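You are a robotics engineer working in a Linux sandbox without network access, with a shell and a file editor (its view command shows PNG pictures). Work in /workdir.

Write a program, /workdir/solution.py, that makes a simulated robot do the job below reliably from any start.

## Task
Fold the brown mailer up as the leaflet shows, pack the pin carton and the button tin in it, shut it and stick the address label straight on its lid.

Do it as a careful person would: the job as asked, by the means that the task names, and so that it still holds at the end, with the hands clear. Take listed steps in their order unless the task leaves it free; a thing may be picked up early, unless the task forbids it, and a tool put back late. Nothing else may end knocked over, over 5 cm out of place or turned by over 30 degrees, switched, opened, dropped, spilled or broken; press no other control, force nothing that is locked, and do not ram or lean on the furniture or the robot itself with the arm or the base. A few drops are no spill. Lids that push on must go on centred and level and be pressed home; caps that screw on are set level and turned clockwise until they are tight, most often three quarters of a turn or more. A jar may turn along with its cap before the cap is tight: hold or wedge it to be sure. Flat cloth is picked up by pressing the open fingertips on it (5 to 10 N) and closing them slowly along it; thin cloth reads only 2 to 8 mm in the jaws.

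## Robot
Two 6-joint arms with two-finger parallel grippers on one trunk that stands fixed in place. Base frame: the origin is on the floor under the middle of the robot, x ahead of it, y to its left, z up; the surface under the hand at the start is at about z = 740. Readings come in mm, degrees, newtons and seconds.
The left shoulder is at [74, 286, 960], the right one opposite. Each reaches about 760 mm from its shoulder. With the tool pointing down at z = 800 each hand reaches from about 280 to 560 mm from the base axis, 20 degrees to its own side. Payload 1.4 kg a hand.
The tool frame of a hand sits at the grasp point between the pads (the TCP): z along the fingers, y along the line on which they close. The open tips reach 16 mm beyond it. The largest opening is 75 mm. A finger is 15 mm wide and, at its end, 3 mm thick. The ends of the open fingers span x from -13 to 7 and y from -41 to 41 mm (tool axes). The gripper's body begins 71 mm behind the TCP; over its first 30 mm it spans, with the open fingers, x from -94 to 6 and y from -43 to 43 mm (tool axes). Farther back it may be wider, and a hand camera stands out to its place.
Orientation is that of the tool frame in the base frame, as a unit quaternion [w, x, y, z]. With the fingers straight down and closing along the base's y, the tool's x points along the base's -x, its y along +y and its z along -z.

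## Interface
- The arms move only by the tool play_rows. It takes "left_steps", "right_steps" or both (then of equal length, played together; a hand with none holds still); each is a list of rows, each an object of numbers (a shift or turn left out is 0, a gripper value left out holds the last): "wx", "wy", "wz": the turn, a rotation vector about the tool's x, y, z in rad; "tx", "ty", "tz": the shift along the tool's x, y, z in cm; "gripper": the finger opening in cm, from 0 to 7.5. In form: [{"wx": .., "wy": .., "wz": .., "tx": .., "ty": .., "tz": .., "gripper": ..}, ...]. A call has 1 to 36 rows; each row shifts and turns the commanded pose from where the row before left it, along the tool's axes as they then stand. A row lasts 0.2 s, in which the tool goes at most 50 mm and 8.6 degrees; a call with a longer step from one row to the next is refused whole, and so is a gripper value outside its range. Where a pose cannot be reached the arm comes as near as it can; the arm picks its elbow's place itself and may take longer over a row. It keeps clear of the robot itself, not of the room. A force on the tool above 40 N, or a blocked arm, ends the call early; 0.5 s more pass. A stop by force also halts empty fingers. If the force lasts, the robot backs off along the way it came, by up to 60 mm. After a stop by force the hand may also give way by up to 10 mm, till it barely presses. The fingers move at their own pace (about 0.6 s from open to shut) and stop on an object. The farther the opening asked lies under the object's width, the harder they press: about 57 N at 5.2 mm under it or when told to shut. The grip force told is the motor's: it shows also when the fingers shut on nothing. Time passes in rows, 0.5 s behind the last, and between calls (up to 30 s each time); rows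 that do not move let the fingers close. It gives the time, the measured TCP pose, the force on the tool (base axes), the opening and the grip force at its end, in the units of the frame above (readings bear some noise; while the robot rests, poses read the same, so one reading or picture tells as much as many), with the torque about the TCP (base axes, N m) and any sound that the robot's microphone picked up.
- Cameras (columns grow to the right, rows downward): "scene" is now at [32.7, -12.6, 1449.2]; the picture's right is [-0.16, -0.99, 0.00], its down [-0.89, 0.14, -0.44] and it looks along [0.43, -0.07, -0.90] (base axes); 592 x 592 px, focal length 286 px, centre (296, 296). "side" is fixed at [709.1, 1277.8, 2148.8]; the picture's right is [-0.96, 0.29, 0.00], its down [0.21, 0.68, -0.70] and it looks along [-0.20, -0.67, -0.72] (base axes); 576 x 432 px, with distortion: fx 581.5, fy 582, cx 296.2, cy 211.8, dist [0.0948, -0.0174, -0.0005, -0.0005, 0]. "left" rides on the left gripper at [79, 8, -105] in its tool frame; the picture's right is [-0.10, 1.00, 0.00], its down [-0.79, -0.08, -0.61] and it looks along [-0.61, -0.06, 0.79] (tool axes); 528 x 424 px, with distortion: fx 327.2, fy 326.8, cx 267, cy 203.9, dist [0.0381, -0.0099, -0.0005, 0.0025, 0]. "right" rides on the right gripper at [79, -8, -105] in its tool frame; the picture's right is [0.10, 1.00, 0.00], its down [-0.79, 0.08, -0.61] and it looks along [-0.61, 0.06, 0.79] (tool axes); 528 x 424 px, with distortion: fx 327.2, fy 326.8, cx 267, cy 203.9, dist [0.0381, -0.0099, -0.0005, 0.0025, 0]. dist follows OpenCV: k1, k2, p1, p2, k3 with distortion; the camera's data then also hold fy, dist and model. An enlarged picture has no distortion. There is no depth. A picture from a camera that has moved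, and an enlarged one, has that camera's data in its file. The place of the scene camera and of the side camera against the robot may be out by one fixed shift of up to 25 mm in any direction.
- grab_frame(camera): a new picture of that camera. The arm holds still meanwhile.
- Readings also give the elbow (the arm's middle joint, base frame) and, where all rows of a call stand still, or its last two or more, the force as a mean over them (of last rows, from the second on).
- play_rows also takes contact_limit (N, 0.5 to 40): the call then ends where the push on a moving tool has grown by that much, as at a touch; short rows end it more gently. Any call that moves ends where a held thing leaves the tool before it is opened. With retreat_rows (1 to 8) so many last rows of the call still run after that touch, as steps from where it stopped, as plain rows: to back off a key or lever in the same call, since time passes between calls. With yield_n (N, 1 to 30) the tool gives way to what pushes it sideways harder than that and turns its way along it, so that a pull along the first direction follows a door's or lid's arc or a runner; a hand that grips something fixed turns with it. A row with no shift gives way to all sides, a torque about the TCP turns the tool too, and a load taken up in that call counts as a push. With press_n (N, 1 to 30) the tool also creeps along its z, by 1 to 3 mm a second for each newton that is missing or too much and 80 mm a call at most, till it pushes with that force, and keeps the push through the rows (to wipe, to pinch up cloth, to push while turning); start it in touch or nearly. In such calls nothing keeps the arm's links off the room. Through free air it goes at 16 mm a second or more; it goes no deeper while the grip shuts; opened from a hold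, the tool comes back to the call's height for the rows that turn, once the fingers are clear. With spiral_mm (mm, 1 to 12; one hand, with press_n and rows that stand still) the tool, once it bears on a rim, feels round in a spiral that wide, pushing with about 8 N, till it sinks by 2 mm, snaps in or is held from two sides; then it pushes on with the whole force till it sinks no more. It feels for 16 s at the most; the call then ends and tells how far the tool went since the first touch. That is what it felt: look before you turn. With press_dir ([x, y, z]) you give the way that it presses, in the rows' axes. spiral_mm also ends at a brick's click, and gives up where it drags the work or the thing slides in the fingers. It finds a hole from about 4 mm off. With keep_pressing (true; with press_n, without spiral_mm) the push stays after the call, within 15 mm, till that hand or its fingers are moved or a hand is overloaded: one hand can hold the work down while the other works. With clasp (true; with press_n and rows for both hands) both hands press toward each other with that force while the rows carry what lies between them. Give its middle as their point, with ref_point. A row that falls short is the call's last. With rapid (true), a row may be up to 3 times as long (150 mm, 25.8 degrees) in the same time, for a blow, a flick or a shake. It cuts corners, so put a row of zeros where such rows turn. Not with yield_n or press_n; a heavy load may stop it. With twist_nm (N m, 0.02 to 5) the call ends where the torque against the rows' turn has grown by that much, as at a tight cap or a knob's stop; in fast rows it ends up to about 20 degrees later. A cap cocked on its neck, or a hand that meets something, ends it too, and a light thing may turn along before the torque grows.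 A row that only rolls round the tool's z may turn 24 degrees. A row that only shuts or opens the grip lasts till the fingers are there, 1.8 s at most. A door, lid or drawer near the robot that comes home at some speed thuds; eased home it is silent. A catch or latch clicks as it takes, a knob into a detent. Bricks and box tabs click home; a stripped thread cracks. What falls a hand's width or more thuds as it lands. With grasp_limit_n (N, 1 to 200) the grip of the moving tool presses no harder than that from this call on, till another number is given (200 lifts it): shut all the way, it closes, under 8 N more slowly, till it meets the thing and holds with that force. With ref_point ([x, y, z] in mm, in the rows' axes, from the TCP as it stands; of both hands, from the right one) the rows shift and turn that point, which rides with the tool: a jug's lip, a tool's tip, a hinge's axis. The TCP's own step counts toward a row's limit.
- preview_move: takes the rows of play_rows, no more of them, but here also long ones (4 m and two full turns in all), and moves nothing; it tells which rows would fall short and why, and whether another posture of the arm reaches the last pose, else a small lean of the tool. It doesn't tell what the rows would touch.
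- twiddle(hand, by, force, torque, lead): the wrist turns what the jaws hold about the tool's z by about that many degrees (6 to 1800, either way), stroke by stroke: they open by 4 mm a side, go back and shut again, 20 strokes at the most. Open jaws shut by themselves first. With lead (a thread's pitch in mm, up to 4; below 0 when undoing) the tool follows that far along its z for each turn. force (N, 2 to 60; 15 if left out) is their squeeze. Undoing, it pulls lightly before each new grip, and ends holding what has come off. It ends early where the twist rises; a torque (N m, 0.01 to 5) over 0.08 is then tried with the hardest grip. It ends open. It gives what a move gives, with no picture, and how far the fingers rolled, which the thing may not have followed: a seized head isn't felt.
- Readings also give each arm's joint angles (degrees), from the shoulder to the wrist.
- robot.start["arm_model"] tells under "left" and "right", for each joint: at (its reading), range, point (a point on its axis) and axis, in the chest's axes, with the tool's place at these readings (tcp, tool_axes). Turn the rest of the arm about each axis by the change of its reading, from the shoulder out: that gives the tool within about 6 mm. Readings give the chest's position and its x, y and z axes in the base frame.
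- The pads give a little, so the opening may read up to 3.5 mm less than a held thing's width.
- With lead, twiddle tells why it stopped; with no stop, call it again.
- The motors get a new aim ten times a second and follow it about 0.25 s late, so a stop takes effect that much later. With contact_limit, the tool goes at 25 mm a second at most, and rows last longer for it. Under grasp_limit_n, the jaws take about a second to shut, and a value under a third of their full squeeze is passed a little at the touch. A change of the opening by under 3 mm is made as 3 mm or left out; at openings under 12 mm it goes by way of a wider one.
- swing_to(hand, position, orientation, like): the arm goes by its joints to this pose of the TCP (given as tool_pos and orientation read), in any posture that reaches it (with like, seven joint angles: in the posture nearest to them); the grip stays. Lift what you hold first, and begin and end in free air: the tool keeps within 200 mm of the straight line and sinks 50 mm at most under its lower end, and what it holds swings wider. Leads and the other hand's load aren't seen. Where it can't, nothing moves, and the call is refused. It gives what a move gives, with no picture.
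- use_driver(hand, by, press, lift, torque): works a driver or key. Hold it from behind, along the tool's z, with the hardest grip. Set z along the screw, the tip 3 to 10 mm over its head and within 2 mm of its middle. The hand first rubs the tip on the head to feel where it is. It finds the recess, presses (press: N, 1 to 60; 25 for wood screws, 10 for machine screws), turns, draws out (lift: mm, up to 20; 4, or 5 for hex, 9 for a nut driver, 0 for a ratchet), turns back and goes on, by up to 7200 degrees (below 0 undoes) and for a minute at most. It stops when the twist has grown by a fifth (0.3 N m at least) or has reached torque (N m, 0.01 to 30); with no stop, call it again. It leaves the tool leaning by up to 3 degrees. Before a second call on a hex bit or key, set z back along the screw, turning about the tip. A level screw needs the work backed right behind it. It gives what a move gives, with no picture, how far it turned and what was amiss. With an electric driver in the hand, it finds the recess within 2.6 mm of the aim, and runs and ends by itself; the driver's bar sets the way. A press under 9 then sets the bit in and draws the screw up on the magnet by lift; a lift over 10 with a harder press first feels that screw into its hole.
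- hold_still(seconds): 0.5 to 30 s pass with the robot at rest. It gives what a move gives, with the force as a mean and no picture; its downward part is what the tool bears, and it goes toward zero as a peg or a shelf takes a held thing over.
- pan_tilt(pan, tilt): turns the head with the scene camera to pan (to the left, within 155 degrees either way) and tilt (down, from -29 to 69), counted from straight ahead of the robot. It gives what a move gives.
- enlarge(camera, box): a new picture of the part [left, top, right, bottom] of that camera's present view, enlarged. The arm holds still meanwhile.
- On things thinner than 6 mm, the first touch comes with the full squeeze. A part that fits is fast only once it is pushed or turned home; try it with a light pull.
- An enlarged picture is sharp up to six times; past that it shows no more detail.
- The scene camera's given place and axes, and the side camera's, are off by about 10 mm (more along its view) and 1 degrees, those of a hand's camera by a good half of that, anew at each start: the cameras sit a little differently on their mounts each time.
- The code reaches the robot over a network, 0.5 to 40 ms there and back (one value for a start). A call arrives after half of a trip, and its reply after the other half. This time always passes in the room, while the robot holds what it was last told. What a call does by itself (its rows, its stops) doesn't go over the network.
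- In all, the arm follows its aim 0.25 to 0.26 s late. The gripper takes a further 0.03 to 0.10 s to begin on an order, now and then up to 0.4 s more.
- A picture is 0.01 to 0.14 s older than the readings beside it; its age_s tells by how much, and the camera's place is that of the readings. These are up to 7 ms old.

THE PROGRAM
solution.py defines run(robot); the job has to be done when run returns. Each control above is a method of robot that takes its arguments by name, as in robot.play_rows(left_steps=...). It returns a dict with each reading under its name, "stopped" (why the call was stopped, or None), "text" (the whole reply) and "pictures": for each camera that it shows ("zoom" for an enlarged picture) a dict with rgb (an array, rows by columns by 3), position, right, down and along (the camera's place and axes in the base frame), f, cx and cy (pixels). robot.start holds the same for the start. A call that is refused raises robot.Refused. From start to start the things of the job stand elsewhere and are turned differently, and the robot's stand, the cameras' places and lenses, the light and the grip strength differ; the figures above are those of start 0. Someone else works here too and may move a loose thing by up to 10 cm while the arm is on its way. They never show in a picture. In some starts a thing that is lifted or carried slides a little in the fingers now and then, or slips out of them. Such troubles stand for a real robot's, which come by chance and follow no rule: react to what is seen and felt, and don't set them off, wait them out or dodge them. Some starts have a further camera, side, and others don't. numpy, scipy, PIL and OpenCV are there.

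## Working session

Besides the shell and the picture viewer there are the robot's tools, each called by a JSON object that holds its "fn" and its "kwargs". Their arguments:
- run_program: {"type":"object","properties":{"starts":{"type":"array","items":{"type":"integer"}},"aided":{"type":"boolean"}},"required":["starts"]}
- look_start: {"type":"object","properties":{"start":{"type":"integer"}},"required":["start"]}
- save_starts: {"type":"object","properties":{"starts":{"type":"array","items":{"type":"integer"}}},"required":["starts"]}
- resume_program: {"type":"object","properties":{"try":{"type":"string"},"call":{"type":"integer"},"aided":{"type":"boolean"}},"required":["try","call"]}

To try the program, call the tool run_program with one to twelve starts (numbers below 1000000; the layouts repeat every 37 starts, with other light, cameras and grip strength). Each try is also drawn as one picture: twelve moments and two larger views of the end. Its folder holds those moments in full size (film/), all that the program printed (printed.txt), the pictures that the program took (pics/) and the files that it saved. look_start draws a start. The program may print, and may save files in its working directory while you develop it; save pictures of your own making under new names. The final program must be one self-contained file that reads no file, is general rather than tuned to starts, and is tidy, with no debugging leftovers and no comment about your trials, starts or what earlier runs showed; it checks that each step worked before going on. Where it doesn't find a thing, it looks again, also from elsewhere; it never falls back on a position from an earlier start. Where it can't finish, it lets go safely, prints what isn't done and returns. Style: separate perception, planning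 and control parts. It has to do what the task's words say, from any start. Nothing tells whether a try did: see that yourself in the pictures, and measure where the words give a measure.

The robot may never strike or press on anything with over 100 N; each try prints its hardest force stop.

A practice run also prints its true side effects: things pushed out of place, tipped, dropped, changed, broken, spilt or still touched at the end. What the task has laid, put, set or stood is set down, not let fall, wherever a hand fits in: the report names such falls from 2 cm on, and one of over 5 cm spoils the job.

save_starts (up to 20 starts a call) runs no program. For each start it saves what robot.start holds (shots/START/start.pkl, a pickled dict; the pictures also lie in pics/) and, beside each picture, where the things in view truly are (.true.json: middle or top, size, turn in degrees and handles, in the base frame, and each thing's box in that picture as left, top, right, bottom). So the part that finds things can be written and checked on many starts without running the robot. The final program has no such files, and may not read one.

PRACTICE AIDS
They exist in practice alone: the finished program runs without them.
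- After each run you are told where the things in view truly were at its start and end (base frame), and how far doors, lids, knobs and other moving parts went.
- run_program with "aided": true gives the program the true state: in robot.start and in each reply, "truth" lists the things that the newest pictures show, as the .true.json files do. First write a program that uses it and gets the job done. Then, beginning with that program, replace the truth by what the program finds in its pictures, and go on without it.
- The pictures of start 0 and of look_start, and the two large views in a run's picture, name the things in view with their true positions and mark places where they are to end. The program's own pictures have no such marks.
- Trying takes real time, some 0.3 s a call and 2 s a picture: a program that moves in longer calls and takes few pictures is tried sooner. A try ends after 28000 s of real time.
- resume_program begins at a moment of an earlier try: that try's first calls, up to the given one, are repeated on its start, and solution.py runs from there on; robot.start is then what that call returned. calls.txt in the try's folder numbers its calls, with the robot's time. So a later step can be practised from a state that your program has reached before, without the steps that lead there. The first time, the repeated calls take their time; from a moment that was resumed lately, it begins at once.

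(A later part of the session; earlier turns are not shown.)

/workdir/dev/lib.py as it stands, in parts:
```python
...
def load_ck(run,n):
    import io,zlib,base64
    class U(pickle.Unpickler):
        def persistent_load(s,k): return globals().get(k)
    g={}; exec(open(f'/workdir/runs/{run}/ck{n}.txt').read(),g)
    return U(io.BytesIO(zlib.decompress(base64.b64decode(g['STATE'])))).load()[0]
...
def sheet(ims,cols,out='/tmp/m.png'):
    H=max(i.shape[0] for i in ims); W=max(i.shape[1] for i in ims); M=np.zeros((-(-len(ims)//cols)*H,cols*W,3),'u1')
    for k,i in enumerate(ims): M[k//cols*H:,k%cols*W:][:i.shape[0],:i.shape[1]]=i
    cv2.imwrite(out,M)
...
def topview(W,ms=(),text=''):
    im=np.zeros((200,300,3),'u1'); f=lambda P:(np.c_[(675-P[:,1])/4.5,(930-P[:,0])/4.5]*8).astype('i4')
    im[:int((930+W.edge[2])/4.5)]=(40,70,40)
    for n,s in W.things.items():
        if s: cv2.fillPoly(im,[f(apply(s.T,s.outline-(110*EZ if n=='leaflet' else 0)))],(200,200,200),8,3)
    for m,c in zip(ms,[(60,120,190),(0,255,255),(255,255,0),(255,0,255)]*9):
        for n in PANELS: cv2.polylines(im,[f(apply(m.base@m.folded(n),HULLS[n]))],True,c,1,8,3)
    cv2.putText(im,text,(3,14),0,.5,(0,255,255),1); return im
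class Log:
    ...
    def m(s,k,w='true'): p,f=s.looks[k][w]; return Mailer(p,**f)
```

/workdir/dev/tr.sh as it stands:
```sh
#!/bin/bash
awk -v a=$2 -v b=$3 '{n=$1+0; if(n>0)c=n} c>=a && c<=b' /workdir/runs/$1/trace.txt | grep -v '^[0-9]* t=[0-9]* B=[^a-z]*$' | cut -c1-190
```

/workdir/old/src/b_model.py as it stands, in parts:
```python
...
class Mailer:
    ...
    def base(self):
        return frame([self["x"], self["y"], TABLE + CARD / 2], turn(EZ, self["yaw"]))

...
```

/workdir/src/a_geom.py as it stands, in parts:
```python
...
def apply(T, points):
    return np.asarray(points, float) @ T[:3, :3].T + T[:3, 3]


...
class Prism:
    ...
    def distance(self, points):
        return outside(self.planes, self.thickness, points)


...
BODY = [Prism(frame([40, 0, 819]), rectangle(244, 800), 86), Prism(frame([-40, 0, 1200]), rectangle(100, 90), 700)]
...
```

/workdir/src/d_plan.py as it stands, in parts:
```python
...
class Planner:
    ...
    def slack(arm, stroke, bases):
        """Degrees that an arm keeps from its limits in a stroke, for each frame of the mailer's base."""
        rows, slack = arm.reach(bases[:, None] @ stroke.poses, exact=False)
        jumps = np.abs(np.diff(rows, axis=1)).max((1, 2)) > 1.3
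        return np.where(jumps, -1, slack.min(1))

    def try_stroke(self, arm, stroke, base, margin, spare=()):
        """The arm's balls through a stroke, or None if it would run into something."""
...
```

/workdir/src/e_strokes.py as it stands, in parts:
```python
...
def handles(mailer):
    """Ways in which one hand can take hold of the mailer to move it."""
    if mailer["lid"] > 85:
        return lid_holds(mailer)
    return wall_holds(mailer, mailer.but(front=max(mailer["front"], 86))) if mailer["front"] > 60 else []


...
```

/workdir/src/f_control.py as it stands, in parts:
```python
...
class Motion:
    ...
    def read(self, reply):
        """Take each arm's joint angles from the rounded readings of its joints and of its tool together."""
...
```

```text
truly, at the start (base frame, mm): brown mailer middle [393.0, 115.0, 741.0], turned -86.0 degrees; pin carton middle [398.0, 413.0, 748.0], turned -155.0 degrees; brown mailer inside top [396.0, 116.0, 743.0], turned -86.0 degrees; button tin middle [491.0, 296.0, 748.0], turned 179.0 degrees; address label middle [513.0, -124.0, 815.0], turned -119.0 degrees; brown mailer left inner wall middle [379.0, 302.0, 741.0], turned to 0.0 degrees (shut 90.0, open 0.0); brown mailer left wall top middle [382.0, 270.0, 741.0], turned to 0.0 degrees (shut 90.0, open 0.0); brown mailer right front ear middle [319.0, -4.0, 741.0], turned to -0.0 degrees (shut 90.0, open 0.0); brown mailer left outer wall middle [384.0, 238.0, 741.0], turned to -0.0 degrees (shut 90.0, open 0.0); brown mailer left front ear middle [303.0, 223.0, 741.0], turned to -0.0 degrees (shut 90.0, open 0.0); brown mailer front wall middle [310.0, 110.0, 741.0], turned to 0.0 degrees (shut 90.0, open 0.0); brown mailer right outer wall middle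 [401.0, -7.0, 741.0], turned to -0.0 degrees (shut 90.0, open 0.0); brown mailer left back ear middle [466.0, 235.0, 741.0], turned to 0.0 degrees (shut 90.0, open 0.0); brown mailer right wall top middle [403.0, -39.0, 741.0], turned to 0.0 degrees (shut 90.0, open 0.0); brown mailer right inner wall middle [406.0, -71.0, 741.0], turned to 0.0 degrees (shut 90.0, open 0.0); brown mailer left lid wing middle [550.0, 230.0, 741.0], turned to 0.0 degrees (shut 90.0, open 0.0)
truly, at the end (base frame, mm): brown mailer middle [393.0, -32.0, 741.0], turned -100.0 degrees; pin carton middle [396.0, 5.0, 751.0], turned 177.0 degrees; brown mailer inside top [397.0, -33.0, 743.0], turned -100.0 degrees; button tin middle [378.0, -77.0, 751.0], turned 154.0 degrees; address label middle [513.0, -124.0, 815.0], turned -119.0 degrees; brown mailer right lid wing middle [412.0, -114.0, 852.0], turned to 102.5 degrees (shut 90.0, open 0.0); brown mailer right wall top middle [378.0, -121.0, 800.0], turned to 81.9 degrees (shut 90.0, open 0.0); brown mailer right front ear middle [348.0, -115.0, 769.0], turned to 89.5 degrees (shut 90.0, open 0.0); brown mailer right outer wall middle [377.0, -124.0, 771.0], turned to 89.6 degrees (shut 90.0, open 0.0); brown mailer right inner wall middle [378.0, -117.0, 772.0], turned to 97.3 degrees (shut 90.0, open 0.0); brown mailer right back ear middle [407.0, -126.0, 769.0], turned to 89.5 degrees (shut 90.0, open 0.0)
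truly, parts that move: brown mailer left inner wall turns from 90 (shut) to 0 (open) degrees: 0 at the start, -0.2 to 109.9 on the way, 95.7 at the end; brown mailer left wall top turns from 90 (shut) to 0 (open) degrees: 0 at the start, 0 to 97.3 on the way, 83.6 at the end; brown mailer right front ear turns from 90 (shut) to 0 (open) degrees: -0 at the start, -0.3 to 142.9 on the way, 89.5 at the end; brown mailer left outer wall turns from 90 (shut) to 0 (open) degrees: -0 at the start, -1 to 90.4 on the way, 89.6 at the end; brown mailer left front ear turns from 90 (shut) to 0 (open) degrees: -0 at the start, -0.3 to 143.1 on the way, 89.5 at the end; brown mailer front wall turns from 90 (shut) to 0 (open) degrees: 0 at the start, 0 to 134.4 on the way, 89.8 at the end; brown mailer right outer wall turns from 90 (shut) to 0 (open) degrees: -0 at the start, -0.1 to 90.4 on the way, 89.6 at the end; brown mailer left back ear turns from 90 (shut) to 0 (open) degrees: 0 at the start, -39.9 to 142.4 on the way, 89.5 at the end
TROUBLE 815 folding the tuck flap did not work
TROUBLE 922 folding the tuck flap did not work
Stopped: folding the tuck flap did not work. Not done: folding the tuck flap, shutting the lid, sticking the label on, seeing that the lid stays shut.
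END front=90 back=90 tuck=-12 oR=90 tR=82 iR=97 beR=90 feR=90 wR=102 oL=90 tL=84 iL=96 beL=90 feL=90 wL=103  label [ 70. 134.  74.] -19 carton [-37.  -3.  10.] -83 on tin [47. -7. 10.] -106
real 2772 cpu 161

start 10: the program ran to its end; ended at 2575 s after 1068 calls; force stops 1, the hardest at 42 N; side effects: none; picture: runs/123_start10/film.png
truly, at the start (base frame, mm): brown mailer middle [327.0, -88.0, 741.0], turned 128.0 degrees; pin carton middle [597.0, 151.0, 748.0], turned -25.0 degrees; brown mailer inside top [324.0, -91.0, 743.0], turned 128.0 degrees; button tin middle [308.0, 202.0, 748.0], turned -36.0 degrees; address label middle [354.0, -553.0, 815.0], turned -52.0 degrees; brown mailer left back ear middle [332.0, -228.0, 741.0], turned to 0.0 degrees (shut 90.0, open 0.0); brown mailer right front ear middle [323.0, 52.0, 741.0], turned to -0.0 degrees (shut 90.0, open 0.0); brown mailer right wall top middle [233.0, 34.0, 741.0], turned to 0.0 degrees (shut 90.0, open 0.0); brown mailer right inner wall middle [213.0, 60.0, 741.0], turned to 0.0 degrees (shut 90.0, open 0.0); brown mailer right outer wall middle [253.0, 9.0, 741.0], turned to -0.0 degrees (shut 90.0, open 0.0); brown mailer left lid wing middle [260.0, -271.0, 741.0], turned to 0.0 degrees (shut 90.0, open 0.0); brown mailer left outer wall middle [402.0, -185.0, 741.0], turned to -0.0 degrees (shut 90.0, open 0.0); brown mailer left wall top middle [422.0, -211.0, 741.0], turned to 0.0 degrees (shut 90.0, open 0.0); brown mailer back wall middle [262.0, -139.0, 741.0], turned to -0.0 degrees (shut 90.0, open 0.0); brown mailer left inner wall middle [441.0, -236.0, 741.0], turned to 0.0 degrees (shut 90.0, open 0.0); brown mailer lid middle [197.0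, -189.0, 741.0], turned to -0.0 degrees (shut 90.0, open 0.0)
truly, at the end (base frame, mm): brown mailer middle [345.0, -350.0, 741.0], turned -104.0 degrees; pin carton middle [351.0, -300.0, 751.0], turned -16.0 degrees; brown mailer inside top [349.0, -351.0, 743.0], turned -104.0 degrees; button tin middle [332.0, -372.0, 751.0], turned -30.0 degrees; address label middle [354.0, -553.0, 815.0], turned -52.0 degrees; brown mailer tuck flap middle [394.0, -362.0, 930.0], turned to 0.0 degrees (shut 90.0, open 0.0); brown mailer right lid wing middle [356.0, -433.0, 852.0], turned to 101.4 degrees (shut 90.0, open 0.0); brown mailer right wall top middle [323.0, -437.0, 800.0], turned to 82.5 degrees (shut 90.0, open 0.0); brown mailer lid middle [395.0, -363.0, 852.0], turned to 0.6 degrees (shut 90.0, open 0.0); brown mailer right front ear middle [293.0, -430.0, 769.0], turned to 89.5 degrees (shut 90.0, open 0.0); brown mailer right inner wall middle [323.0, -434.0, 772.0], turned to 96.8 degrees (shut 90.0, open 0.0); brown mailer right outer wall middle [322.0, -441.0, 771.0], turned to 89.6 degrees (shut 90.0, open 0.0); brown mailer right back ear middle [352.0, -445.0, 769.0], turned to 89.5 degrees (shut 90.0, open 0.0); brown mailer front wall middle [293.0, -337.0, 770.0], turned to 90.0 degrees (shut 90.0, open 0.0); brown mailer left lid wing middle [395.0, -283.0, 852.0], turned to 103.6 degrees (shut 90.0, open 0.0); label feeder middle [386.0, -528.0, 777.0], turned -52.0 degrees
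truly, parts that move: brown mailer left back ear turns from 90 (shut) to 0 (open) degrees: 0 at the start, -74.6 to 148.5 on the way, 89.5 at the end; brown mailer right front ear turns from 90 (shut) to 0 (open) degrees: -0 at the start, -0.2 to 147.3 on the way, 89.5 at the end; brown mailer right wall top turns from 90 (shut) to 0 (open) degrees: 0 at the start, 0 to 98 on the way, 82.5 at the end; brown mailer right inner wall turns from 90 (shut) to 0 (open) degrees: 0 at the start, 0 to 108.3 on the way, 96.8 at the end; brown mailer right outer wall turns from 90 (shut) to 0 (open) degrees: -0 at the start, -0.3 to 90.3 on the way, 89.6 at the end; brown mailer left lid wing turns from 90 (shut) to 0 (open) degrees: 0 at the start, 0 to 172 on the way, 103.6 at the end; brown mailer left outer wall turns from 90 (shut) to 0 (open) degrees: -0 at the start, -1 to 90.4 on the way, 89.6 at the end; brown mailer left wall top turns from 90 (shut) to 0 (open) degrees: 0 at the start, -0.4 to 99.1 on the way, 83.1 at the end
TROUBLE 722 the button tin cannot be set down
TROUBLE 967 folding the tuck flap did not work
TROUBLE 1066 the mailer cannot be slid
Stopped: the mailer cannot be slid. Not done: folding the tuck flap, shutting the lid, sticking the label on, seeing that the lid stays shut.
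END front=90 back=91 oR=90 tR=82 iR=97 beR=90 feR=90 wR=101 oL=90 tL=83 iL=96 beL=90 feL=90 wL=104  label [195.  58.  74.] 52 carton [-50.  -6.  10.] 88 on tin [24. -7. 10.] 74
real 3150 cpu 225

start 13: the program ran to its end; ended at 1587 s after 604 calls; force stops 0; side effects: none; picture: runs/123_start13/film.png
truly, at the start (base frame, mm): brown mailer middle [267.0, 110.0, 741.0], turned -70.0 degrees; pin carton middle [402.0, 407.0, 748.0], turned -98.0 degrees; brown mailer inside top [271.0, 111.0, 743.0], turned -70.0 degrees; button tin middle [505.0, 366.0, 748.0], turned -120.0 degrees; address label middle [431.0, -155.0, 815.0], turned -101.0 degrees; brown mailer right outer wall middle [310.0, -5.0, 741.0], turned to -0.0 degrees (shut 90.0, open 0.0); brown mailer right front ear middle [230.0, -25.0, 741.0], turned to -0.0 degrees (shut 90.0, open 0.0); brown mailer right wall top middle [321.0, -36.0, 741.0], turned to 0.0 degrees (shut 90.0, open 0.0); brown mailer right inner wall middle [332.0, -66.0, 741.0], turned to 0.0 degrees (shut 90.0, open 0.0); brown mailer front wall middle [190.0, 81.0, 741.0], turned to 0.0 degrees (shut 90.0, open 0.0); brown mailer right back ear middle [383.0, 31.0, 741.0], turned to 0.0 degrees (shut 90.0, open 0.0); brown mailer left back ear middle [305.0, 244.0, 741.0], turned to 0.0 degrees (shut 90.0, open 0.0); brown mailer left inner wall middle [203.0, 285.0, 741.0], turned to 0.0 degrees (shut 90.0, open 0.0); brown mailer left lid wing middle [386.0, 263.0, 741.0], turned to 0.0 degrees (shut 90.0, open 0.0); brown mailer left wall top middle [214.0, 255.0, 741.0], turned to 0.0 degrees (shut 90.0, open 0.0); brown mailer back wall middle [345.0, 138.0, 741.0], turned to -0.0 degrees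 (shut 90.0, open 0.0)
truly, at the end (base frame, mm): brown mailer middle [284.0, -116.0, 741.0], turned -92.0 degrees; pin carton middle [402.0, 407.0, 748.0], turned -98.0 degrees; brown mailer inside top [288.0, -116.0, 743.0], turned -92.0 degrees; button tin middle [505.0, 366.0, 748.0], turned -120.0 degrees; address label middle [431.0, -155.0, 815.0], turned -101.0 degrees; brown mailer right lid wing middle [338.0, -221.0, 853.0], turned to 0.0 degrees (shut 90.0, open 0.0); brown mailer right inner wall middle [278.0, -302.0, 742.0], turned to 0.2 degrees (shut 90.0, open 0.0); brown mailer right wall top middle [279.0, -270.0, 742.0], turned to -0.1 degrees (shut 90.0, open 0.0); brown mailer right front ear middle [251.0, -207.0, 769.0], turned to 84.9 degrees (shut 90.0, open 0.0); brown mailer right outer wall middle [280.0, -238.0, 742.0], turned to 0.3 degrees (shut 90.0, open 0.0); brown mailer right back ear middle [313.0, -209.0, 770.0], turned to 84.5 degrees (shut 90.0, open 0.0); brown mailer tuck flap middle [343.0, -117.0, 930.0], turned to -0.6 degrees (shut 90.0, open 0.0); brown mailer lid middle [341.0, -117.0, 852.0], turned to 0.1 degrees (shut 90.0, open 0.0); brown mailer front wall middle [230.0, -114.0, 770.0], turned to 90.2 degrees (shut 90.0, open 0.0); brown mailer back wall middle [339.0, -117.0, 771.0], turned to 88.4 degrees (shut 90.0, open 0.0); label feeder middle [471.0, -162.0, 777.0], turned -101.0 degrees
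truly, parts that move: brown mailer right outer wall turns from 90 (shut) to 0 (open) degrees: -0 at the start, -0.3 to 7.1 on the way, 0.3 at the end; brown mailer right front ear turns from 90 (shut) to 0 (open) degrees: -0 at the start, -0.3 to 144.4 on the way, 84.9 at the end; brown mailer right wall top turns from 90 (shut) to 0 (open) degrees: 0 at the start, -0.2 to 0.3 on the way, -0.1 at the end; brown mailer right inner wall turns from 90 (shut) to 0 (open) degrees: 0 at the start, 0 to 0.3 on the way, 0.2 at the end; brown mailer front wall turns from 90 (shut) to 0 (open) degrees: 0 at the start, 0 to 134.5 on the way, 90.2 at the end; brown mailer right back ear turns from 90 (shut) to 0 (open) degrees: 0 at the start, -56.7 to 144.3 on the way, 84.5 at the end; brown mailer left back ear turns from 90 (shut) to 0 (open) degrees: 0 at the start, -56.7 to 144.2 on the way, 89.5 at the end; brown mailer left inner wall turns from 90 (shut) to 0 (open) degrees: 0 at the start, 0 to 110.5 on the way, 97.4 at the end
TROUBLE 596 the mailer cannot be slid
TROUBLE 602 the mailer cannot be slid
Stopped: the mailer cannot be slid. Not done: closing the right side, packing the button tin, packing the pin carton, folding the wings, folding the tuck flap, shutting the lid, sticking the label on, seeing that the lid stays shut.
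END front=90 back=88 beR=84 feR=85 oL=90 tL=82 iL=97 beL=90 feL=90  label [ 34. 148.  74.] -9 carton [-527.  100.    7.] -6 on tin [-489.  204.    7.] -28
real 1771 cpu 163

start 14: the program ran to its end; ended at 1011 s after 393 calls; force stops 0; side effects: none; picture: runs/123_start14/film.png
truly, at the start (base frame, mm): brown mailer middle [530.0, -74.0, 741.0], turned 116.0 degrees; pin carton middle [534.0, 418.0, 748.0], turned -13.0 degrees; brown mailer inside top [527.0, -76.0, 743.0], turned 116.0 degrees; button tin middle [485.0, 198.0, 748.0], turned -68.0 degrees; address label middle [497.0, -415.0, 815.0], turned -80.0 degrees; brown mailer tuck flap middle [312.0, -180.0, 741.0], turned to -0.0 degrees (shut 90.0, open 0.0); brown mailer right lid wing middle [337.0, -54.0, 741.0], turned to 0.0 degrees (shut 90.0, open 0.0); brown mailer lid middle [382.0, -146.0, 741.0], turned to -0.0 degrees (shut 90.0, open 0.0); brown mailer back wall middle [455.0, -111.0, 741.0], turned to -0.0 degrees (shut 90.0, open 0.0); brown mailer right back ear middle [407.0, -8.0, 741.0], turned to 0.0 degrees (shut 90.0, open 0.0); brown mailer left lid wing middle [427.0, -239.0, 741.0], turned to 0.0 degrees (shut 90.0, open 0.0); brown mailer left back ear middle [507.0, -212.0, 741.0], turned to 0.0 degrees (shut 90.0, open 0.0); brown mailer right outer wall middle [477.0, 36.0, 741.0], turned to -0.0 degrees (shut 90.0, open 0.0); brown mailer right wall top middle [463.0, 65.0, 741.0], turned to 0.0 degrees (shut 90.0, open 0.0); brown mailer right inner wall middle [449.0, 93.0, 741.0], turned to 0.0 degrees (shut 90.0, open 0.0); brown mailer left outer wall middle [584.0, -185.0, 741.0], turned to -0.0 degrees (shut 90.0, open 0.0)
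truly, at the end (base frame, mm): brown mailer middle [283.0, -81.0, 742.0], turned -141.0 degrees; pin carton middle [534.0, 418.0, 748.0], turned -13.0 degrees; brown mailer inside top [285.0, -84.0, 743.0], turned -141.0 degrees; button tin middle [485.0, 198.0, 748.0], turned -68.0 degrees; address label middle [498.0, -415.0, 815.0], turned -80.0 degrees; brown mailer right lid wing middle [305.0, -274.0, 742.0], turned to 0.0 degrees (shut 90.0, open 0.0); brown mailer right back ear middle [245.0, -216.0, 742.0], turned to 0.0 degrees (shut 90.0, open 0.0); brown mailer tuck flap middle [434.0, -270.0, 742.0], turned to 0.0 degrees (shut 90.0, open 0.0); label feeder middle [537.0, -408.0, 777.0], turned -80.0 degrees; brown mailer right inner wall middle [137.0, -198.0, 740.0], turned to -0.0 degrees (shut 90.0, open 0.0); brown mailer lid middle [385.0, -209.0, 742.0], turned to 0.0 degrees (shut 90.0, open 0.0); brown mailer right wall top middle [162.0, -178.0, 741.0], turned to -0.0 degrees (shut 90.0, open 0.0); brown mailer right outer wall middle [187.0, -158.0, 741.0], turned to -0.8 degrees (shut 90.0, open 0.0); brown mailer back wall middle [335.0, -146.0, 742.0], turned to -0.0 degrees (shut 90.0, open 0.0)
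truly, parts that move: brown mailer tuck flap turns from 90 (shut) to 0 (open) degrees: -0 at the start, -0 to -0 on the way, 0 at the end; brown mailer right lid wing turns from 90 (shut) to 0 (open) degrees: 0 at the start, 0 to 0 on the way, 0 at the end; brown mailer lid turns from 90 (shut) to 0 (open) degrees: -0 at the start, -0 to -0 on the way, 0 at the end; brown mailer back wall turns from 90 (shut) to 0 (open) degrees: -0 at the start, -0 to -0 on the way, -0 at the end; brown mailer right back ear turns from 90 (shut) to 0 (open) degrees: 0 at the start, 0 to 0 on the way, 0 at the end; brown mailer left lid wing turns from 90 (shut) to 0 (open) degrees: 0 at the start, 0 to 0 on the way, 0 at the end; brown mailer left back ear turns from 90 (shut) to 0 (open) degrees: 0 at the start, 0 to 0 on the way, 0 at the end; brown mailer right outer wall turns from 90 (shut) to 0 (open) degrees: -0 at the start, -1 to -0 on the way, -0.8 at the end
TROUBLE 392 the left camera cannot be brought to look
TROUBLE 392 the left camera cannot be brought to look
Stopped: the left camera cannot be brought to look. Not done: raising the front and back walls, turning the ears in, closing the left side, closing the right side, packing the button tin, packing the pin carton, folding the wings, folding the tuck flap, shutting the lid, sticking the label on, seeing that the lid stays shut.
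END   label [ 43. 395.  74.] 61 carton [-509. -230.    7.] 128 on tin [-333.  -90.    7.] 73
real 1201 cpu 324

start 15: the program ran to its end; ended at 2121 s after 837 calls; force stops 0; side effects: none; picture: runs/123_start15/film.png
truly, at the start (base frame, mm): brown mailer middle [358.0, 94.0, 741.0], turned -57.0 degrees; pin carton middle [481.0, 477.0, 748.0], turned 104.0 degrees; brown mailer inside top [361.0, 96.0, 743.0], turned -57.0 degrees; button tin middle [281.0, 433.0, 748.0], turned 115.0 degrees; address label middle [357.0, -233.0, 815.0], turned -111.0 degrees; brown mailer front wall middle [289.0, 49.0, 741.0], turned to 0.0 degrees (shut 90.0, open 0.0); brown mailer right front ear middle [351.0, -46.0, 741.0], turned to -0.0 degrees (shut 90.0, open 0.0); brown mailer left inner wall middle [256.0, 250.0, 741.0], turned to 0.0 degrees (shut 90.0, open 0.0); brown mailer right outer wall middle [425.0, -9.0, 741.0], turned to -0.0 degrees (shut 90.0, open 0.0); brown mailer left front ear middle [228.0, 145.0, 741.0], turned to -0.0 degrees (shut 90.0, open 0.0); brown mailer left back ear middle [365.0, 234.0, 741.0], turned to 0.0 degrees (shut 90.0, open 0.0); brown mailer left wall top middle [274.0, 224.0, 741.0], turned to 0.0 degrees (shut 90.0, open 0.0); brown mailer left lid wing middle [440.0, 271.0, 741.0], turned to 0.0 degrees (shut 90.0, open 0.0); brown mailer right wall top middle [442.0, -36.0, 741.0], turned to 0.0 degrees (shut 90.0, open 0.0); brown mailer left outer wall middle [291.0, 197.0, 741.0], turned to -0.0 degrees (shut 90.0, open 0.0); brown mailer right inner wall middle [460.0, -62.0, 741.0], turned to 0.0 degrees (shut 90.0, open 0.0)
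truly, at the end (base frame, mm): brown mailer middle [424.0, -93.0, 741.0], turned -111.0 degrees; pin carton middle [432.0, -52.0, 751.0], turned -20.0 degrees; brown mailer inside top [428.0, -94.0, 743.0], turned -111.0 degrees; button tin middle [415.0, -124.0, 751.0], turned -28.0 degrees; address label middle [357.0, -233.0, 815.0], turned -111.0 degrees; label feeder middle [395.0, -248.0, 777.0], turned -111.0 degrees; brown mailer right lid wing middle [425.0, -176.0, 852.0], turned to 101.8 degrees (shut 90.0, open 0.0); brown mailer right wall top middle [392.0, -177.0, 800.0], turned to 82.1 degrees (shut 90.0, open 0.0); brown mailer right outer wall middle [391.0, -180.0, 771.0], turned to 89.6 degrees (shut 90.0, open 0.0); brown mailer right front ear middle [364.0, -166.0, 769.0], turned to 89.5 degrees (shut 90.0, open 0.0); brown mailer right inner wall middle [394.0, -173.0, 772.0], turned to 97.1 degrees (shut 90.0, open 0.0); brown mailer right back ear middle [420.0, -187.0, 769.0], turned to 89.5 degrees (shut 90.0, open 0.0); brown mailer tuck flap middle [470.0, -110.0, 930.0], turned to -0.0 degrees (shut 90.0, open 0.0); brown mailer lid middle [472.0, -111.0, 852.0], turned to 1.3 degrees (shut 90.0, open 0.0)
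truly, parts that move: brown mailer front wall turns from 90 (shut) to 0 (open) degrees: 0 at the start, 0 to 134.6 on the way, 90.1 at the end; brown mailer right front ear turns from 90 (shut) to 0 (open) degrees: -0 at the start, -0.6 to 141.2 on the way, 89.5 at the end; brown mailer left inner wall turns from 90 (shut) to 0 (open) degrees: 0 at the start, 0 to 109.8 on the way, 98.7 at the end; brown mailer right outer wall turns from 90 (shut) to 0 (open) degrees: -0 at the start, -2 to 90.4 on the way, 89.6 at the end; brown mailer left front ear turns from 90 (shut) to 0 (open) degrees: -0 at the start, -0.6 to 143.3 on the way, 89.5 at the end; brown mailer left back ear turns from 90 (shut) to 0 (open) degrees: 0 at the start, -59.2 to 143.9 on the way, 89.5 at the end; brown mailer left wall top turns from 90 (shut) to 0 (open) degrees: 0 at the start, -0.3 to 98.9 on the way, 80.5 at the end; brown mailer left lid wing turns from 90 (shut) to 0 (open) degrees: 0 at the start, -0.2 to 172 on the way, 102.2 at the end
TROUBLE 829 the mailer cannot be slid
TROUBLE 835 the mailer cannot be slid
Stopped: the mailer cannot be slid. Not done: folding the tuck flap, shutting the lid, sticking the label on, seeing that the lid stays shut.
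END front=90 back=91 oR=90 tR=82 iR=97 beR=90 feR=90 wR=102 oL=90 tL=80 iL=99 beL=90 feL=90 wL=102  label [155. -12.  74.] 0 carton [-41.  -7.  10.] 91 on tin [32.  3. 10.] 83
real 2567 cpu 199

start 16: the program ran to its end; ended at 2353 s after 938 calls; force stops 1, the hardest at 41 N; side effects: none; picture: runs/123_start16/film.png
truly, at the start (base frame, mm): brown mailer middle [389.0, 70.0, 741.0], turned 115.0 degrees; pin carton middle [324.0, 528.0, 748.0], turned -52.0 degrees; brown mailer inside top [385.0, 69.0, 743.0], turned 115.0 degrees; button tin middle [280.0, 412.0, 748.0], turned 4.0 degrees; address label middle [281.0, -242.0, 815.0], turned -76.0 degrees; label feeder middle [320.0, -233.0, 777.0], turned -76.0 degrees; brown mailer right inner wall middle [309.0, 239.0, 741.0], turned to 0.0 degrees (shut 90.0, open 0.0); brown mailer right wall top middle [322.0, 210.0, 741.0], turned to 0.0 degrees (shut 90.0, open 0.0); brown mailer right outer wall middle [336.0, 181.0, 741.0], turned to -0.0 degrees (shut 90.0, open 0.0); brown mailer right back ear middle [266.0, 138.0, 741.0], turned to 0.0 degrees (shut 90.0, open 0.0); brown mailer right front ear middle [414.0, 208.0, 741.0], turned to -0.0 degrees (shut 90.0, open 0.0); brown mailer right lid wing middle [195.0, 93.0, 741.0], turned to 0.0 degrees (shut 90.0, open 0.0); brown mailer back wall middle [313.0, 35.0, 741.0], turned to -0.0 degrees (shut 90.0, open 0.0); brown mailer front wall middle [463.0, 106.0, 741.0], turned to 0.0 degrees (shut 90.0, open 0.0); brown mailer left lid wing middle [283.0, -94.0, 741.0], turned to 0.0 degrees (shut 90.0, open 0.0); brown mailer lid middle [240.0, 0.0, 741.0], turned to -0.0 degrees (shut 90.0, open 0.0)
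truly, at the end (base frame, mm): brown mailer middle [435.0, -85.0, 741.0], turned -110.0 degrees; pin carton middle [442.0, -46.0, 751.0], turned 161.0 degrees; brown mailer inside top [439.0, -86.0, 743.0], turned -110.0 degrees; button tin middle [425.0, -113.0, 751.0], turned -25.0 degrees; address label middle [281.0, -242.0, 815.0], turned -76.0 degrees; label feeder middle [320.0, -233.0, 777.0], turned -76.0 degrees; brown mailer right lid wing middle [438.0, -169.0, 852.0], turned to 101.8 degrees (shut 90.0, open 0.0); brown mailer right wall top middle [404.0, -170.0, 800.0], turned to 83.0 degrees (shut 90.0, open 0.0); brown mailer right outer wall middle [403.0, -173.0, 771.0], turned to 89.6 degrees (shut 90.0, open 0.0); brown mailer right front ear middle [376.0, -159.0, 769.0], turned to 89.5 degrees (shut 90.0, open 0.0); brown mailer right inner wall middle [405.0, -166.0, 772.0], turned to 96.2 degrees (shut 90.0, open 0.0); brown mailer right back ear middle [432.0, -180.0, 769.0], turned to 89.5 degrees (shut 90.0, open 0.0); brown mailer tuck flap middle [482.0, -102.0, 930.0], turned to 0.1 degrees (shut 90.0, open 0.0); brown mailer lid middle [484.0, -103.0, 852.0], turned to 0.8 degrees (shut 90.0, open 0.0)
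truly, parts that move: brown mailer right inner wall turns from 90 (shut) to 0 (open) degrees: 0 at the start, 0 to 107.8 on the way, 96.2 at the end; brown mailer right wall top turns from 90 (shut) to 0 (open) degrees: 0 at the start, -0.3 to 97.7 on the way, 83 at the end; brown mailer right outer wall turns from 90 (shut) to 0 (open) degrees: -0 at the start, -0.2 to 90.4 on the way, 89.6 at the end; brown mailer right back ear turns from 90 (shut) to 0 (open) degrees: 0 at the start, -65.7 to 143.7 on the way, 89.5 at the end; brown mailer right front ear turns from 90 (shut) to 0 (open) degrees: -0 at the start, -0.3 to 143.3 on the way, 89.5 at the end; brown mailer right lid wing turns from 90 (shut) to 0 (open) degrees: 0 at the start, -0.3 to 172 on the way, 101.8 at the end; brown mailer back wall turns from 90 (shut) to 0 (open) degrees: -0 at the start, -0 to 158.5 on the way, 90.7 at the end; brown mailer front wall turns from 90 (shut) to 0 (open) degrees: 0 at the start, 0 to 134.4 on the way, 89.8 at the end
TROUBLE 930 folding the tuck flap did not work
TROUBLE 936 the mailer cannot be slid
Stopped: the mailer cannot be slid. Not done: folding the tuck flap, shutting the lid, sticking the label on, seeing that the lid stays shut.
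END front=90 back=91 oR=90 tR=83 iR=96 beR=90 feR=90 wR=102 oL=90 tL=83 iL=96 beL=90 feL=90 wL=104  label [200. -91.  74.] 34 carton [-39.  -7.  10.] -89 on tin [30.  0. 10.] 85
real 2776 cpu 230

start 29: the program ran to its end; ended at 2208 s after 916 calls; force stops 1, the hardest at 40 N; side effects: none; picture: runs/123_start29/film.png
truly, at the start (base frame, mm): brown mailer middle [491.0, 113.0, 741.0], turned -9.0 degrees; pin carton middle [379.0, 414.0, 748.0], turned 117.0 degrees; brown mailer inside top [492.0, 117.0, 743.0], turned -9.0 degrees; button tin middle [517.0, 455.0, 748.0], turned -38.0 degrees; address label middle [316.0, -139.0, 815.0], turned -105.0 degrees; brown mailer left front ear middle [367.0, 50.0, 741.0], turned to -0.0 degrees (shut 90.0, open 0.0); brown mailer left inner wall middle [307.0, 141.0, 741.0], turned to 0.0 degrees (shut 90.0, open 0.0); brown mailer left wall top middle [338.0, 137.0, 741.0], turned to 0.0 degrees (shut 90.0, open 0.0); label feeder middle [355.0, -150.0, 777.0], turned -105.0 degrees; brown mailer left outer wall middle [370.0, 132.0, 741.0], turned to -0.0 degrees (shut 90.0, open 0.0); brown mailer front wall middle [479.0, 32.0, 741.0], turned to 0.0 degrees (shut 90.0, open 0.0); brown mailer left back ear middle [391.0, 211.0, 741.0], turned to 0.0 degrees (shut 90.0, open 0.0); brown mailer left lid wing middle [414.0, 292.0, 741.0], turned to 0.0 degrees (shut 90.0, open 0.0); brown mailer back wall middle [504.0, 196.0, 741.0], turned to -0.0 degrees (shut 90.0, open 0.0); brown mailer lid middle [516.0, 276.0, 741.0], turned to -0.0 degrees (shut 90.0, open 0.0); brown mailer tuck flap middle [528.0, 353.0, 741.0], turned to -0.0 degrees (shut 90.0, open 0.0)
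truly, at the end (base frame, mm): brown mailer middle [451.0, -8.0, 741.0], turned -98.0 degrees; pin carton middle [454.0, 21.0, 751.0], turned 177.0 degrees; brown mailer inside top [455.0, -9.0, 743.0], turned -98.0 degrees; button tin middle [434.0, -49.0, 751.0], turned -10.0 degrees; address label middle [316.0, -139.0, 815.0], turned -105.0 degrees; label feeder middle [355.0, -150.0, 777.0], turned -105.0 degrees; brown mailer right wall top middle [439.0, -98.0, 800.0], turned to 81.9 degrees (shut 90.0, open 0.0); brown mailer right lid wing middle [470.0, -89.0, 852.0], turned to 103.2 degrees (shut 90.0, open 0.0)
truly, parts that move: brown mailer left front ear turns from 90 (shut) to 0 (open) degrees: -0 at the start, -10.5 to 147.2 on the way, 89.5 at the end; brown mailer left inner wall turns from 90 (shut) to 0 (open) degrees: 0 at the start, 0 to 111.5 on the way, 96.8 at the end; brown mailer left wall top turns from 90 (shut) to 0 (open) degrees: 0 at the start, 0 to 98.6 on the way, 82.4 at the end; brown mailer left outer wall turns from 90 (shut) to 0 (open) degrees: -0 at the start, -0.1 to 90.4 on the way, 89.6 at the end; brown mailer front wall turns from 90 (shut) to 0 (open) degrees: 0 at the start, 0 to 141.4 on the way, 89.9 at the end; brown mailer left back ear turns from 90 (shut) to 0 (open) degrees: 0 at the start, -73 to 149.6 on the way, 89.5 at the end; brown mailer left lid wing turns from 90 (shut) to 0 (open) degrees: 0 at the start, -0.1 to 172 on the way, 102.8 at the end; brown mailer back wall turns from 90 (shut) to 0 (open) degrees: -0 at the start, -0 to 160.9 on the way, 91 at the end
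TROUBLE 874 the right arm cannot reach
TROUBLE 914 the mailer cannot be slid
Stopped: the mailer cannot be slid. Not done: folding the tuck flap, shutting the lid, sticking the label on, seeing that the lid stays shut.
END front=90 back=91 oR=90 tR=82 iR=97 beR=90 feR=90 wR=103 oL=90 tL=82 iL=97 beL=90 feL=90 wL=103  label [ 149. -115.   74.] -7 carton [-29.  -1.  10.] -85 on tin [ 43. -11.  10.] 88
real 2618 cpu 185
```

```bash
cd /workdir; grep -E '^#|TROUBLE|slide' runs/123_start4/trace.txt | cut -c1-120 | tail -22 | head -12; n=$(grep -E '^#' runs/123_start4/trace.txt | grep -m1 wL=10 | cut -d' ' -f1 | tr -d '#'); dev/tr.sh 123_start4 $n $((n+22)) | cut -c1-160
```

```text
#649 t=1612 [416.  21. -81.] wR=102   
#662 t=1632  wR=102   
#693 t=1701 [414.  14. -82.] wR=102 wL=102   
#710 t=1741 [421. -20. -90.]    
#728 t=1782 [ 428.  -53. -100.]    
#747 t=1827 [ 424.  -86. -108.] wL=102   
  slide to [430.   0. -90.]
#764 t=1865 [429.  -6. -91.] wR=102   
#782 t=1906 [429. -39. -99.]    
#801 t=1948 [ 425.  -70. -106.] wL=102   
#820 t=1990 [ 416.  -99. -107.] wL=104   
TROUBLE folding the tuck flap did not work
694 t=1708 l tip=[-151 49 121] e=[1 -0 -1] F=[-0 1 2] w=51 B=[414 14 -82],0  
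697 t=1711 l tip=[-98 49 97] e=[0 1 1] F=[-1 0 2] w=51 B=[414 14 -82],0  
698 t=1712 l tip=[-98 49 95] e=[-0 1 -1] F=[-1 3 0] w=51 B=[414 14 -82],0  
699 t=1718 l tip=[-88 50 86] e=[-1 1 1] F=[-1 -5 1] w=0 B=[418 -8 -86],0  
701 t=1728 r tip=[29 72 265] e=[2 -1 -0] F=[4 -6 -3] w=0 B=[418 -8 -86],0  
   glance 234 moved 27 true 27 left 1
704 t=1732 l tip=[-160 34 120] e=[1 -1 -0] F=[1 -1 -1] w=46 B=[421 -20 -90],0  
705 t=1736 l tip=[-160 34 121] e=[1 -2 -0] F=[1 -1 -2] w=46 r tip=[157 -101 329] e=[-1 -0 -1] F=[1 -0 -1] w=75 B=[421 -20 -90],0  
706 t=1741 l tip=[-184 -102 331] e=[-1 -0 1] F=[-2 -3 -4] w=75 r tip=[157 -101 329] e=[-2 -1 -1] F=[0 1 -1] w=75 B=[421 -20 -90],0  
#710 t=1741 [421. -20. -90.]    
  do r z=[-0.2  0.3 -0.9] at=[ 58.  64. 280.] n=15 hold [-95.  46. 102.]
711 t=1749 l tip=[-153 46 115] e=[3 -1 -2] F=[-0 1 2] w=50 B=[421 -20 -90],0  
714 t=1751 l tip=[-99 46 96] e=[-0 -1 -1] F=[-1 2 -0] w=50 B=[421 -20 -90],0  
715 t=1752 l tip=[-99 49 97] e=[-0 1 1] F=[1 -4 1] w=50 B=[421 -20 -90],0  
```

```bash
cd /workdir && for s in 7 13 15 16 29 10; do grep -E '^#|TROUBLE|slide' runs/123_start$s/trace.txt | cut -c1-100 | tail -7 | head -4; echo; done; cat > /tmp/a.py <<'E'
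exec(open('/workdir/dev/lib.py').read())
for s in (7,13,15,29):
    run=f'123_start{s}'; n=max(int(re.findall(r'ck(\d+)',f)[0]) for f in glob.glob(f'/workdir/runs/{run}/ck*.txt'))
    P=load_ck(run,n)['planner']; W=P.world; m=W.mailer
    H=handles(m); print(s,m.place,len(H),{k:round(v) for k,v in m.folds.items() if k in('front','back','lid','tuck','wingL','wingR')},[sum(P.slack(a,h,m.base[None])[0]>3 and P.try_stroke(a,h,m.base,0) is not None for h in H) for a in P.arms],[sum(P.slack(a,h,m.base[None])[0]>3 for h in H) for a in P.arms],
      [(n,round(so.distance(apply(m.base,H[0].swept)).min())) for n,so in list(W.things.items())+[('body',BODY[0])]])
E
python3 /tmp/a.py
```

```text
#857 t=2127  wR=102 iL=95  ERR  P[ -2.   -2.  359.4] 
#881 t=2189 [ 431.  -66. -105.] tuck=68 wR=102 iL=95 wL=104  ERR  P[ -1.6  -1.9 359.4] 
  slide to [430.   0. 270.]
TROUBLE the mailer cannot be slid

  slide to [ 290. -180.  -80.]
#596 t=1560 [ 275. -118.  -92.]    
  slide to [ 290. -180.  -80.]
TROUBLE the mailer cannot be slid

#810 t=2041 [ 425.  -68. -103.] wR=102 wL=102   
#829 t=2085 [ 423.  -95. -111.] wR=102   
  slide to [430.   0. -90.]
TROUBLE the mailer cannot be slid

#894 t=2241 [432. -34. -98.] wL=103   
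#911 t=2282 [ 429.  -65. -105.] wR=102 wL=103   
#930 t=2326 [ 427.  -84. -110.] wR=102 wL=104   
TROUBLE folding the tuck flap did not work

TROUBLE the right arm cannot reach
#882 t=2110 [447. 101. -74.]    
  slide to [450.  20. -90.]
#898 t=2148 [452.  23. -88.]    

#990 t=2377 [ 395. -231. -104.]    
#1009 t=2420 [ 381. -272. -111.] wR=102   
#1028 t=2464 [ 363. -297. -109.]    
#1047 t=2512 [ 352. -320. -107.] wR=102 wL=104   

7 [429.2 -67.2 254.8] 36 {'front': 90, 'back': 90, 'lid': 1, 'tuck': 69, 'wingR': 101, 'wingL': 103} [0, 0] [18, 18] [('leaflet', 285), ('feeder', 6), ('body', 189)]
13 [ 275.3 -117.   -91.6] 39 {'front': 90, 'back': 90, 'lid': -4, 'tuck': 2, 'wingR': -1, 'wingL': 0} [15, 8] [19, 20] [('leaflet', 294), ('feeder', 37), ('pin carton', 365), ('button tin', 355), ('body', 57)]
15 [ 421.7  -94.6 -111. ] 37 {'front': 90, 'back': 90, 'lid': 1, 'tuck': 1, 'wingR': 99, 'wingL': 102} [0, 0] [19, 19] [('leaflet', 167), ('feeder', 3), ('body', 174)]
29 [457.2  -5.3 -97.7] 36 {'front': 90, 'back': 90, 'lid': 3, 'tuck': -3, 'wingR': 101, 'wingL': 101} [0, 0] [18, 17] [('leaflet', 228), ('feeder', 5), ('body', 228)]
```

```bash
cd /workdir && grep -E '^#|TROUBLE|slide|err|cal' runs/123_start14/trace.txt | cut -c1-110 | head -44; grep -n "the table is not" -B22 -A8 src/c_see.py; sed -n '135,200p' src/f_control.py
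```

```text
cal [538.6 -72.1 116.4] [530. -74. 116.] 133
   fit label 38 d [-1.   1.1  0. ] [0.  0.  0.2] q=0.99 err [-8.1 -9.8  0. ] -3.2 tilt 0
    address label err [ -7.3 -10.9] -3.4 at [ 508. -413.  815.]
   fit pin carton 41 d [ 0.9 -0.4  0. ] [ 0.   0.  -0.2] q=0.87 err [-2.1  4.3  0.5] 0.0 tilt 0
    pin carton err [-2.1  4.3] 0.0 at [539. 420. 748.]
   fit button tin 43 d [1.1 0.8 0. ] [0.  0.  0.1] q=0.82 err [-2.3  0.3  0.5] 0.5 tilt 0
    button tin err [-2.3  0.3] 0.5 at [492. 200. 748.]
#105 t=221     [0.68, 0.73, 0.72, 0.76]
  slide to [430. -80. 240.]
#148 t=345 [ 353. -160.  150.]   ERR beR=-10 [0.15, 0.6, 0.56, 0.65, 0.63]
  slide to [430. -80. 240.]
#191 t=461 [ 397. -106. -177.]    [0.1, 0.71, 0.67, 0.72, 0.7]
  slide to [430. -80. 240.]
#234 t=574 [ 331.  -54. -168.]   ERR oR=7 [0.75, 0.64, 0.59, 0.62, 0.61]
  slide to [430. -80. 240.]
#276 t=684 [ 323.  -44. -168.]   ERR oR=7 feR=-10 [0.76, 0.62, 0.56, 0.62, 0.59]
  slide to [430. -80. 240.]
#318 t=796    ERR oR=7 feR=-10 [0.75, 0.6, 0.55, 0.62, 0.6]
  slide to [430. -80. 240.]
#360 t=905 [ 348.  -55. -157.]   ERR feR=12 [0.75, 0.67, 0.6, 0.69, 0.63]
  slide to [410. -60. 270.]
TROUBLE the left camera cannot be brought to look
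TROUBLE the left camera cannot be brought to look
33-        self.tint = tint_of(self.colours)
34-
35-    def cover(self, centres, radii):
36-        ahead = self.depth(centres) > radii + 12
37-        rim = turn(EZ, np.arange(0, 360, 30))[..., 0] @ self.T[:3, :3].T
38-        if ahead.any():
39-            pixels = self.project(centres[ahead, None] + radii[ahead, None, None] * rim).reshape(-1, 2)
40-            cv2.fillConvexPoly(self.free, cv2.convexHull(np.clip(pixels, -9000, 9000).astype(np.int32)), 0)
41-
42-    def hide(self, solid):
43-        """Leave out of account what a solid covers."""
44-        rim = np.vstack([solid.outline, along_outline(solid.outline, 40)[0]])
45-        corners = apply(solid.T, np.vstack([rim + share * solid.thickness * EZ for share in np.linspace(-0.5, 0.5, 5)]))
46-        self.cover(corners, np.full(len(corners), 3))
47-
48-    def table_balance(self):
49-        """Factors that give the table, as the commonest greenish colour, its usual tint and brightness."""
50-        grid = table_grid(np.arange(330, 700, 4), np.arange(-560, 560, 4))
51-        colours = self.at(self.colours, grid)[self.at(self.free, grid) > 0]
52-        tints = tint_of(colours)
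53-        near = norm(tints - TABLE_TINT) < 0.2
54-        if near.sum() < 300:
55:            raise Trouble("the table is not to be seen")
56-        for _ in range(3):
57-            near = norm(tints - np.median(tints[near], 0)) < 0.07
58-        return 110 * np.exp([TABLE_TINT[0], 0, TABLE_TINT[1]]) / np.median(colours[near], 0)
59-
60-    def depth(self, points):
61-        return (points - self.T[:3, 3]) @ self.T[:3, 2]
62-
63-    def project(self, points):
            if following and following.squeeze == step.squeeze and not (step.wait or step.exact):
                continue
            if not self.glide(arm, arm.reach(np.array(poses[1:]))[0], openings[1:], step.wait, grasp_limit_n=step.squeeze):
                return False
            if step.exact and not self.settle(arm):
                return False
            poses, openings = poses[-1:], openings[-1:]
        return True

    def follow_together(self, courses, base):
        """Take both hands through their steps, keeping time with each other."""
        poses = {arm: [arm.aimed] for arm in courses}
        for steps in zip(*courses.values()):
            goals = {arm: self.loaded(arm, step, base) for arm, step in zip(courses, steps)}
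            count = max(len(between(poses[arm][-1], goal, steps[0].pace, 6)) for arm, goal in goals.items())
            for arm, goal in goals.items():
                poses[arm] += list(blend(poses[arm][-1], goal, np.arange(1, count + 1) / count))
        return self.play({arm: [(q, None) for q in arm.reach(np.array(each))[0]] for arm, each in poses.items()})


# =========================================================================== control: taking pictures

class Eyes:
    """Takes views, and keeps what has been learnt about the cameras."""

    def __init__(self, robot, arms):
        self.robot, self.arms = robot, {arm.hand: arm for arm in arms}
        pictures = robot.start["pictures"]
        self.lenses = {name: (each["f"], [each["cx"], each["cy"]], each["rgb"].shape[1::-1]) for name, each in pictures.items()}
        self.fixed = {name: camera_frame(each) for name, each in pictures.items() if name not in HANDS}
        self.balances = {}

    def view(self, camera, points=None):
        """What a camera sees, enlarged to some points if they are given."""
        arm, (f, middle, size) = self.arms.get(camera), self.lenses[camera]
        T, low, high = arm.camera_at(arm.q, arm.way) if arm else self.fixed[camera], np.zeros(2), np.array(size)
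        if points is not None:
            local = apply(inverse(T), points)
            pixels = local[:, :2] / np.maximum(local[:, 2:], 1) * f + middle
            low = np.clip(pixels.min(0), 0, high - 60)
            high = np.clip(pixels.max(0), low + 60, high)
        picture = self.robot.enlarge(camera=camera, box=[int(each) for each in (*low, *high)])["pictures"]["zoom"]
        balls = [each.balls(each.q + each.strain(each.q), each.opening)[0] for each in self.arms.values()]
        view = View(picture, T, balls, self.balances.get(camera))
        self.balances[camera] = view.balance
        return view
```

```bash
cd /workdir && cat > /tmp/a.py <<'E'
exec(open('/workdir/dev/lib.py').read())
run='123_start14'; n=max(int(re.findall(r'ck(\d+)',f)[0]) for f in glob.glob(f'/workdir/runs/{run}/ck*.txt'))
P=load_ck(run,n)['planner']; W=P.world; m=W.mailer
ims=[cv2.resize(topview(W,[m],'14'),(400,267))]
ims+=[cv2.resize(cv2.imread(f),(400,400)) for f in (glob.glob('/workdir/shots/14/pics/*scene.png')[0],glob.glob('/workdir/shots/8/pics/*scene.png')[0])]
sheet(ims,3)
E
python3 /tmp/a.py; ls runs/123_start8; cat runs/123_start8/calls.txt | head -8
```

```text
calls.txt
film
film.png
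log.pkl
pics
printed.txt
solution.py
trace.txt
v0.jpg
v1.jpg
v2.jpg
v3.jpg
v4.jpg
v5.jpg
1 3.9 s play_rows
2 7.4 s play_rows
3 7.4 s enlarge
4 13.0 s play_rows
5 13.0 s enlarge
6 18.4 s play_rows
7 18.4 s enlarge
8 23.3 s play_rows
```

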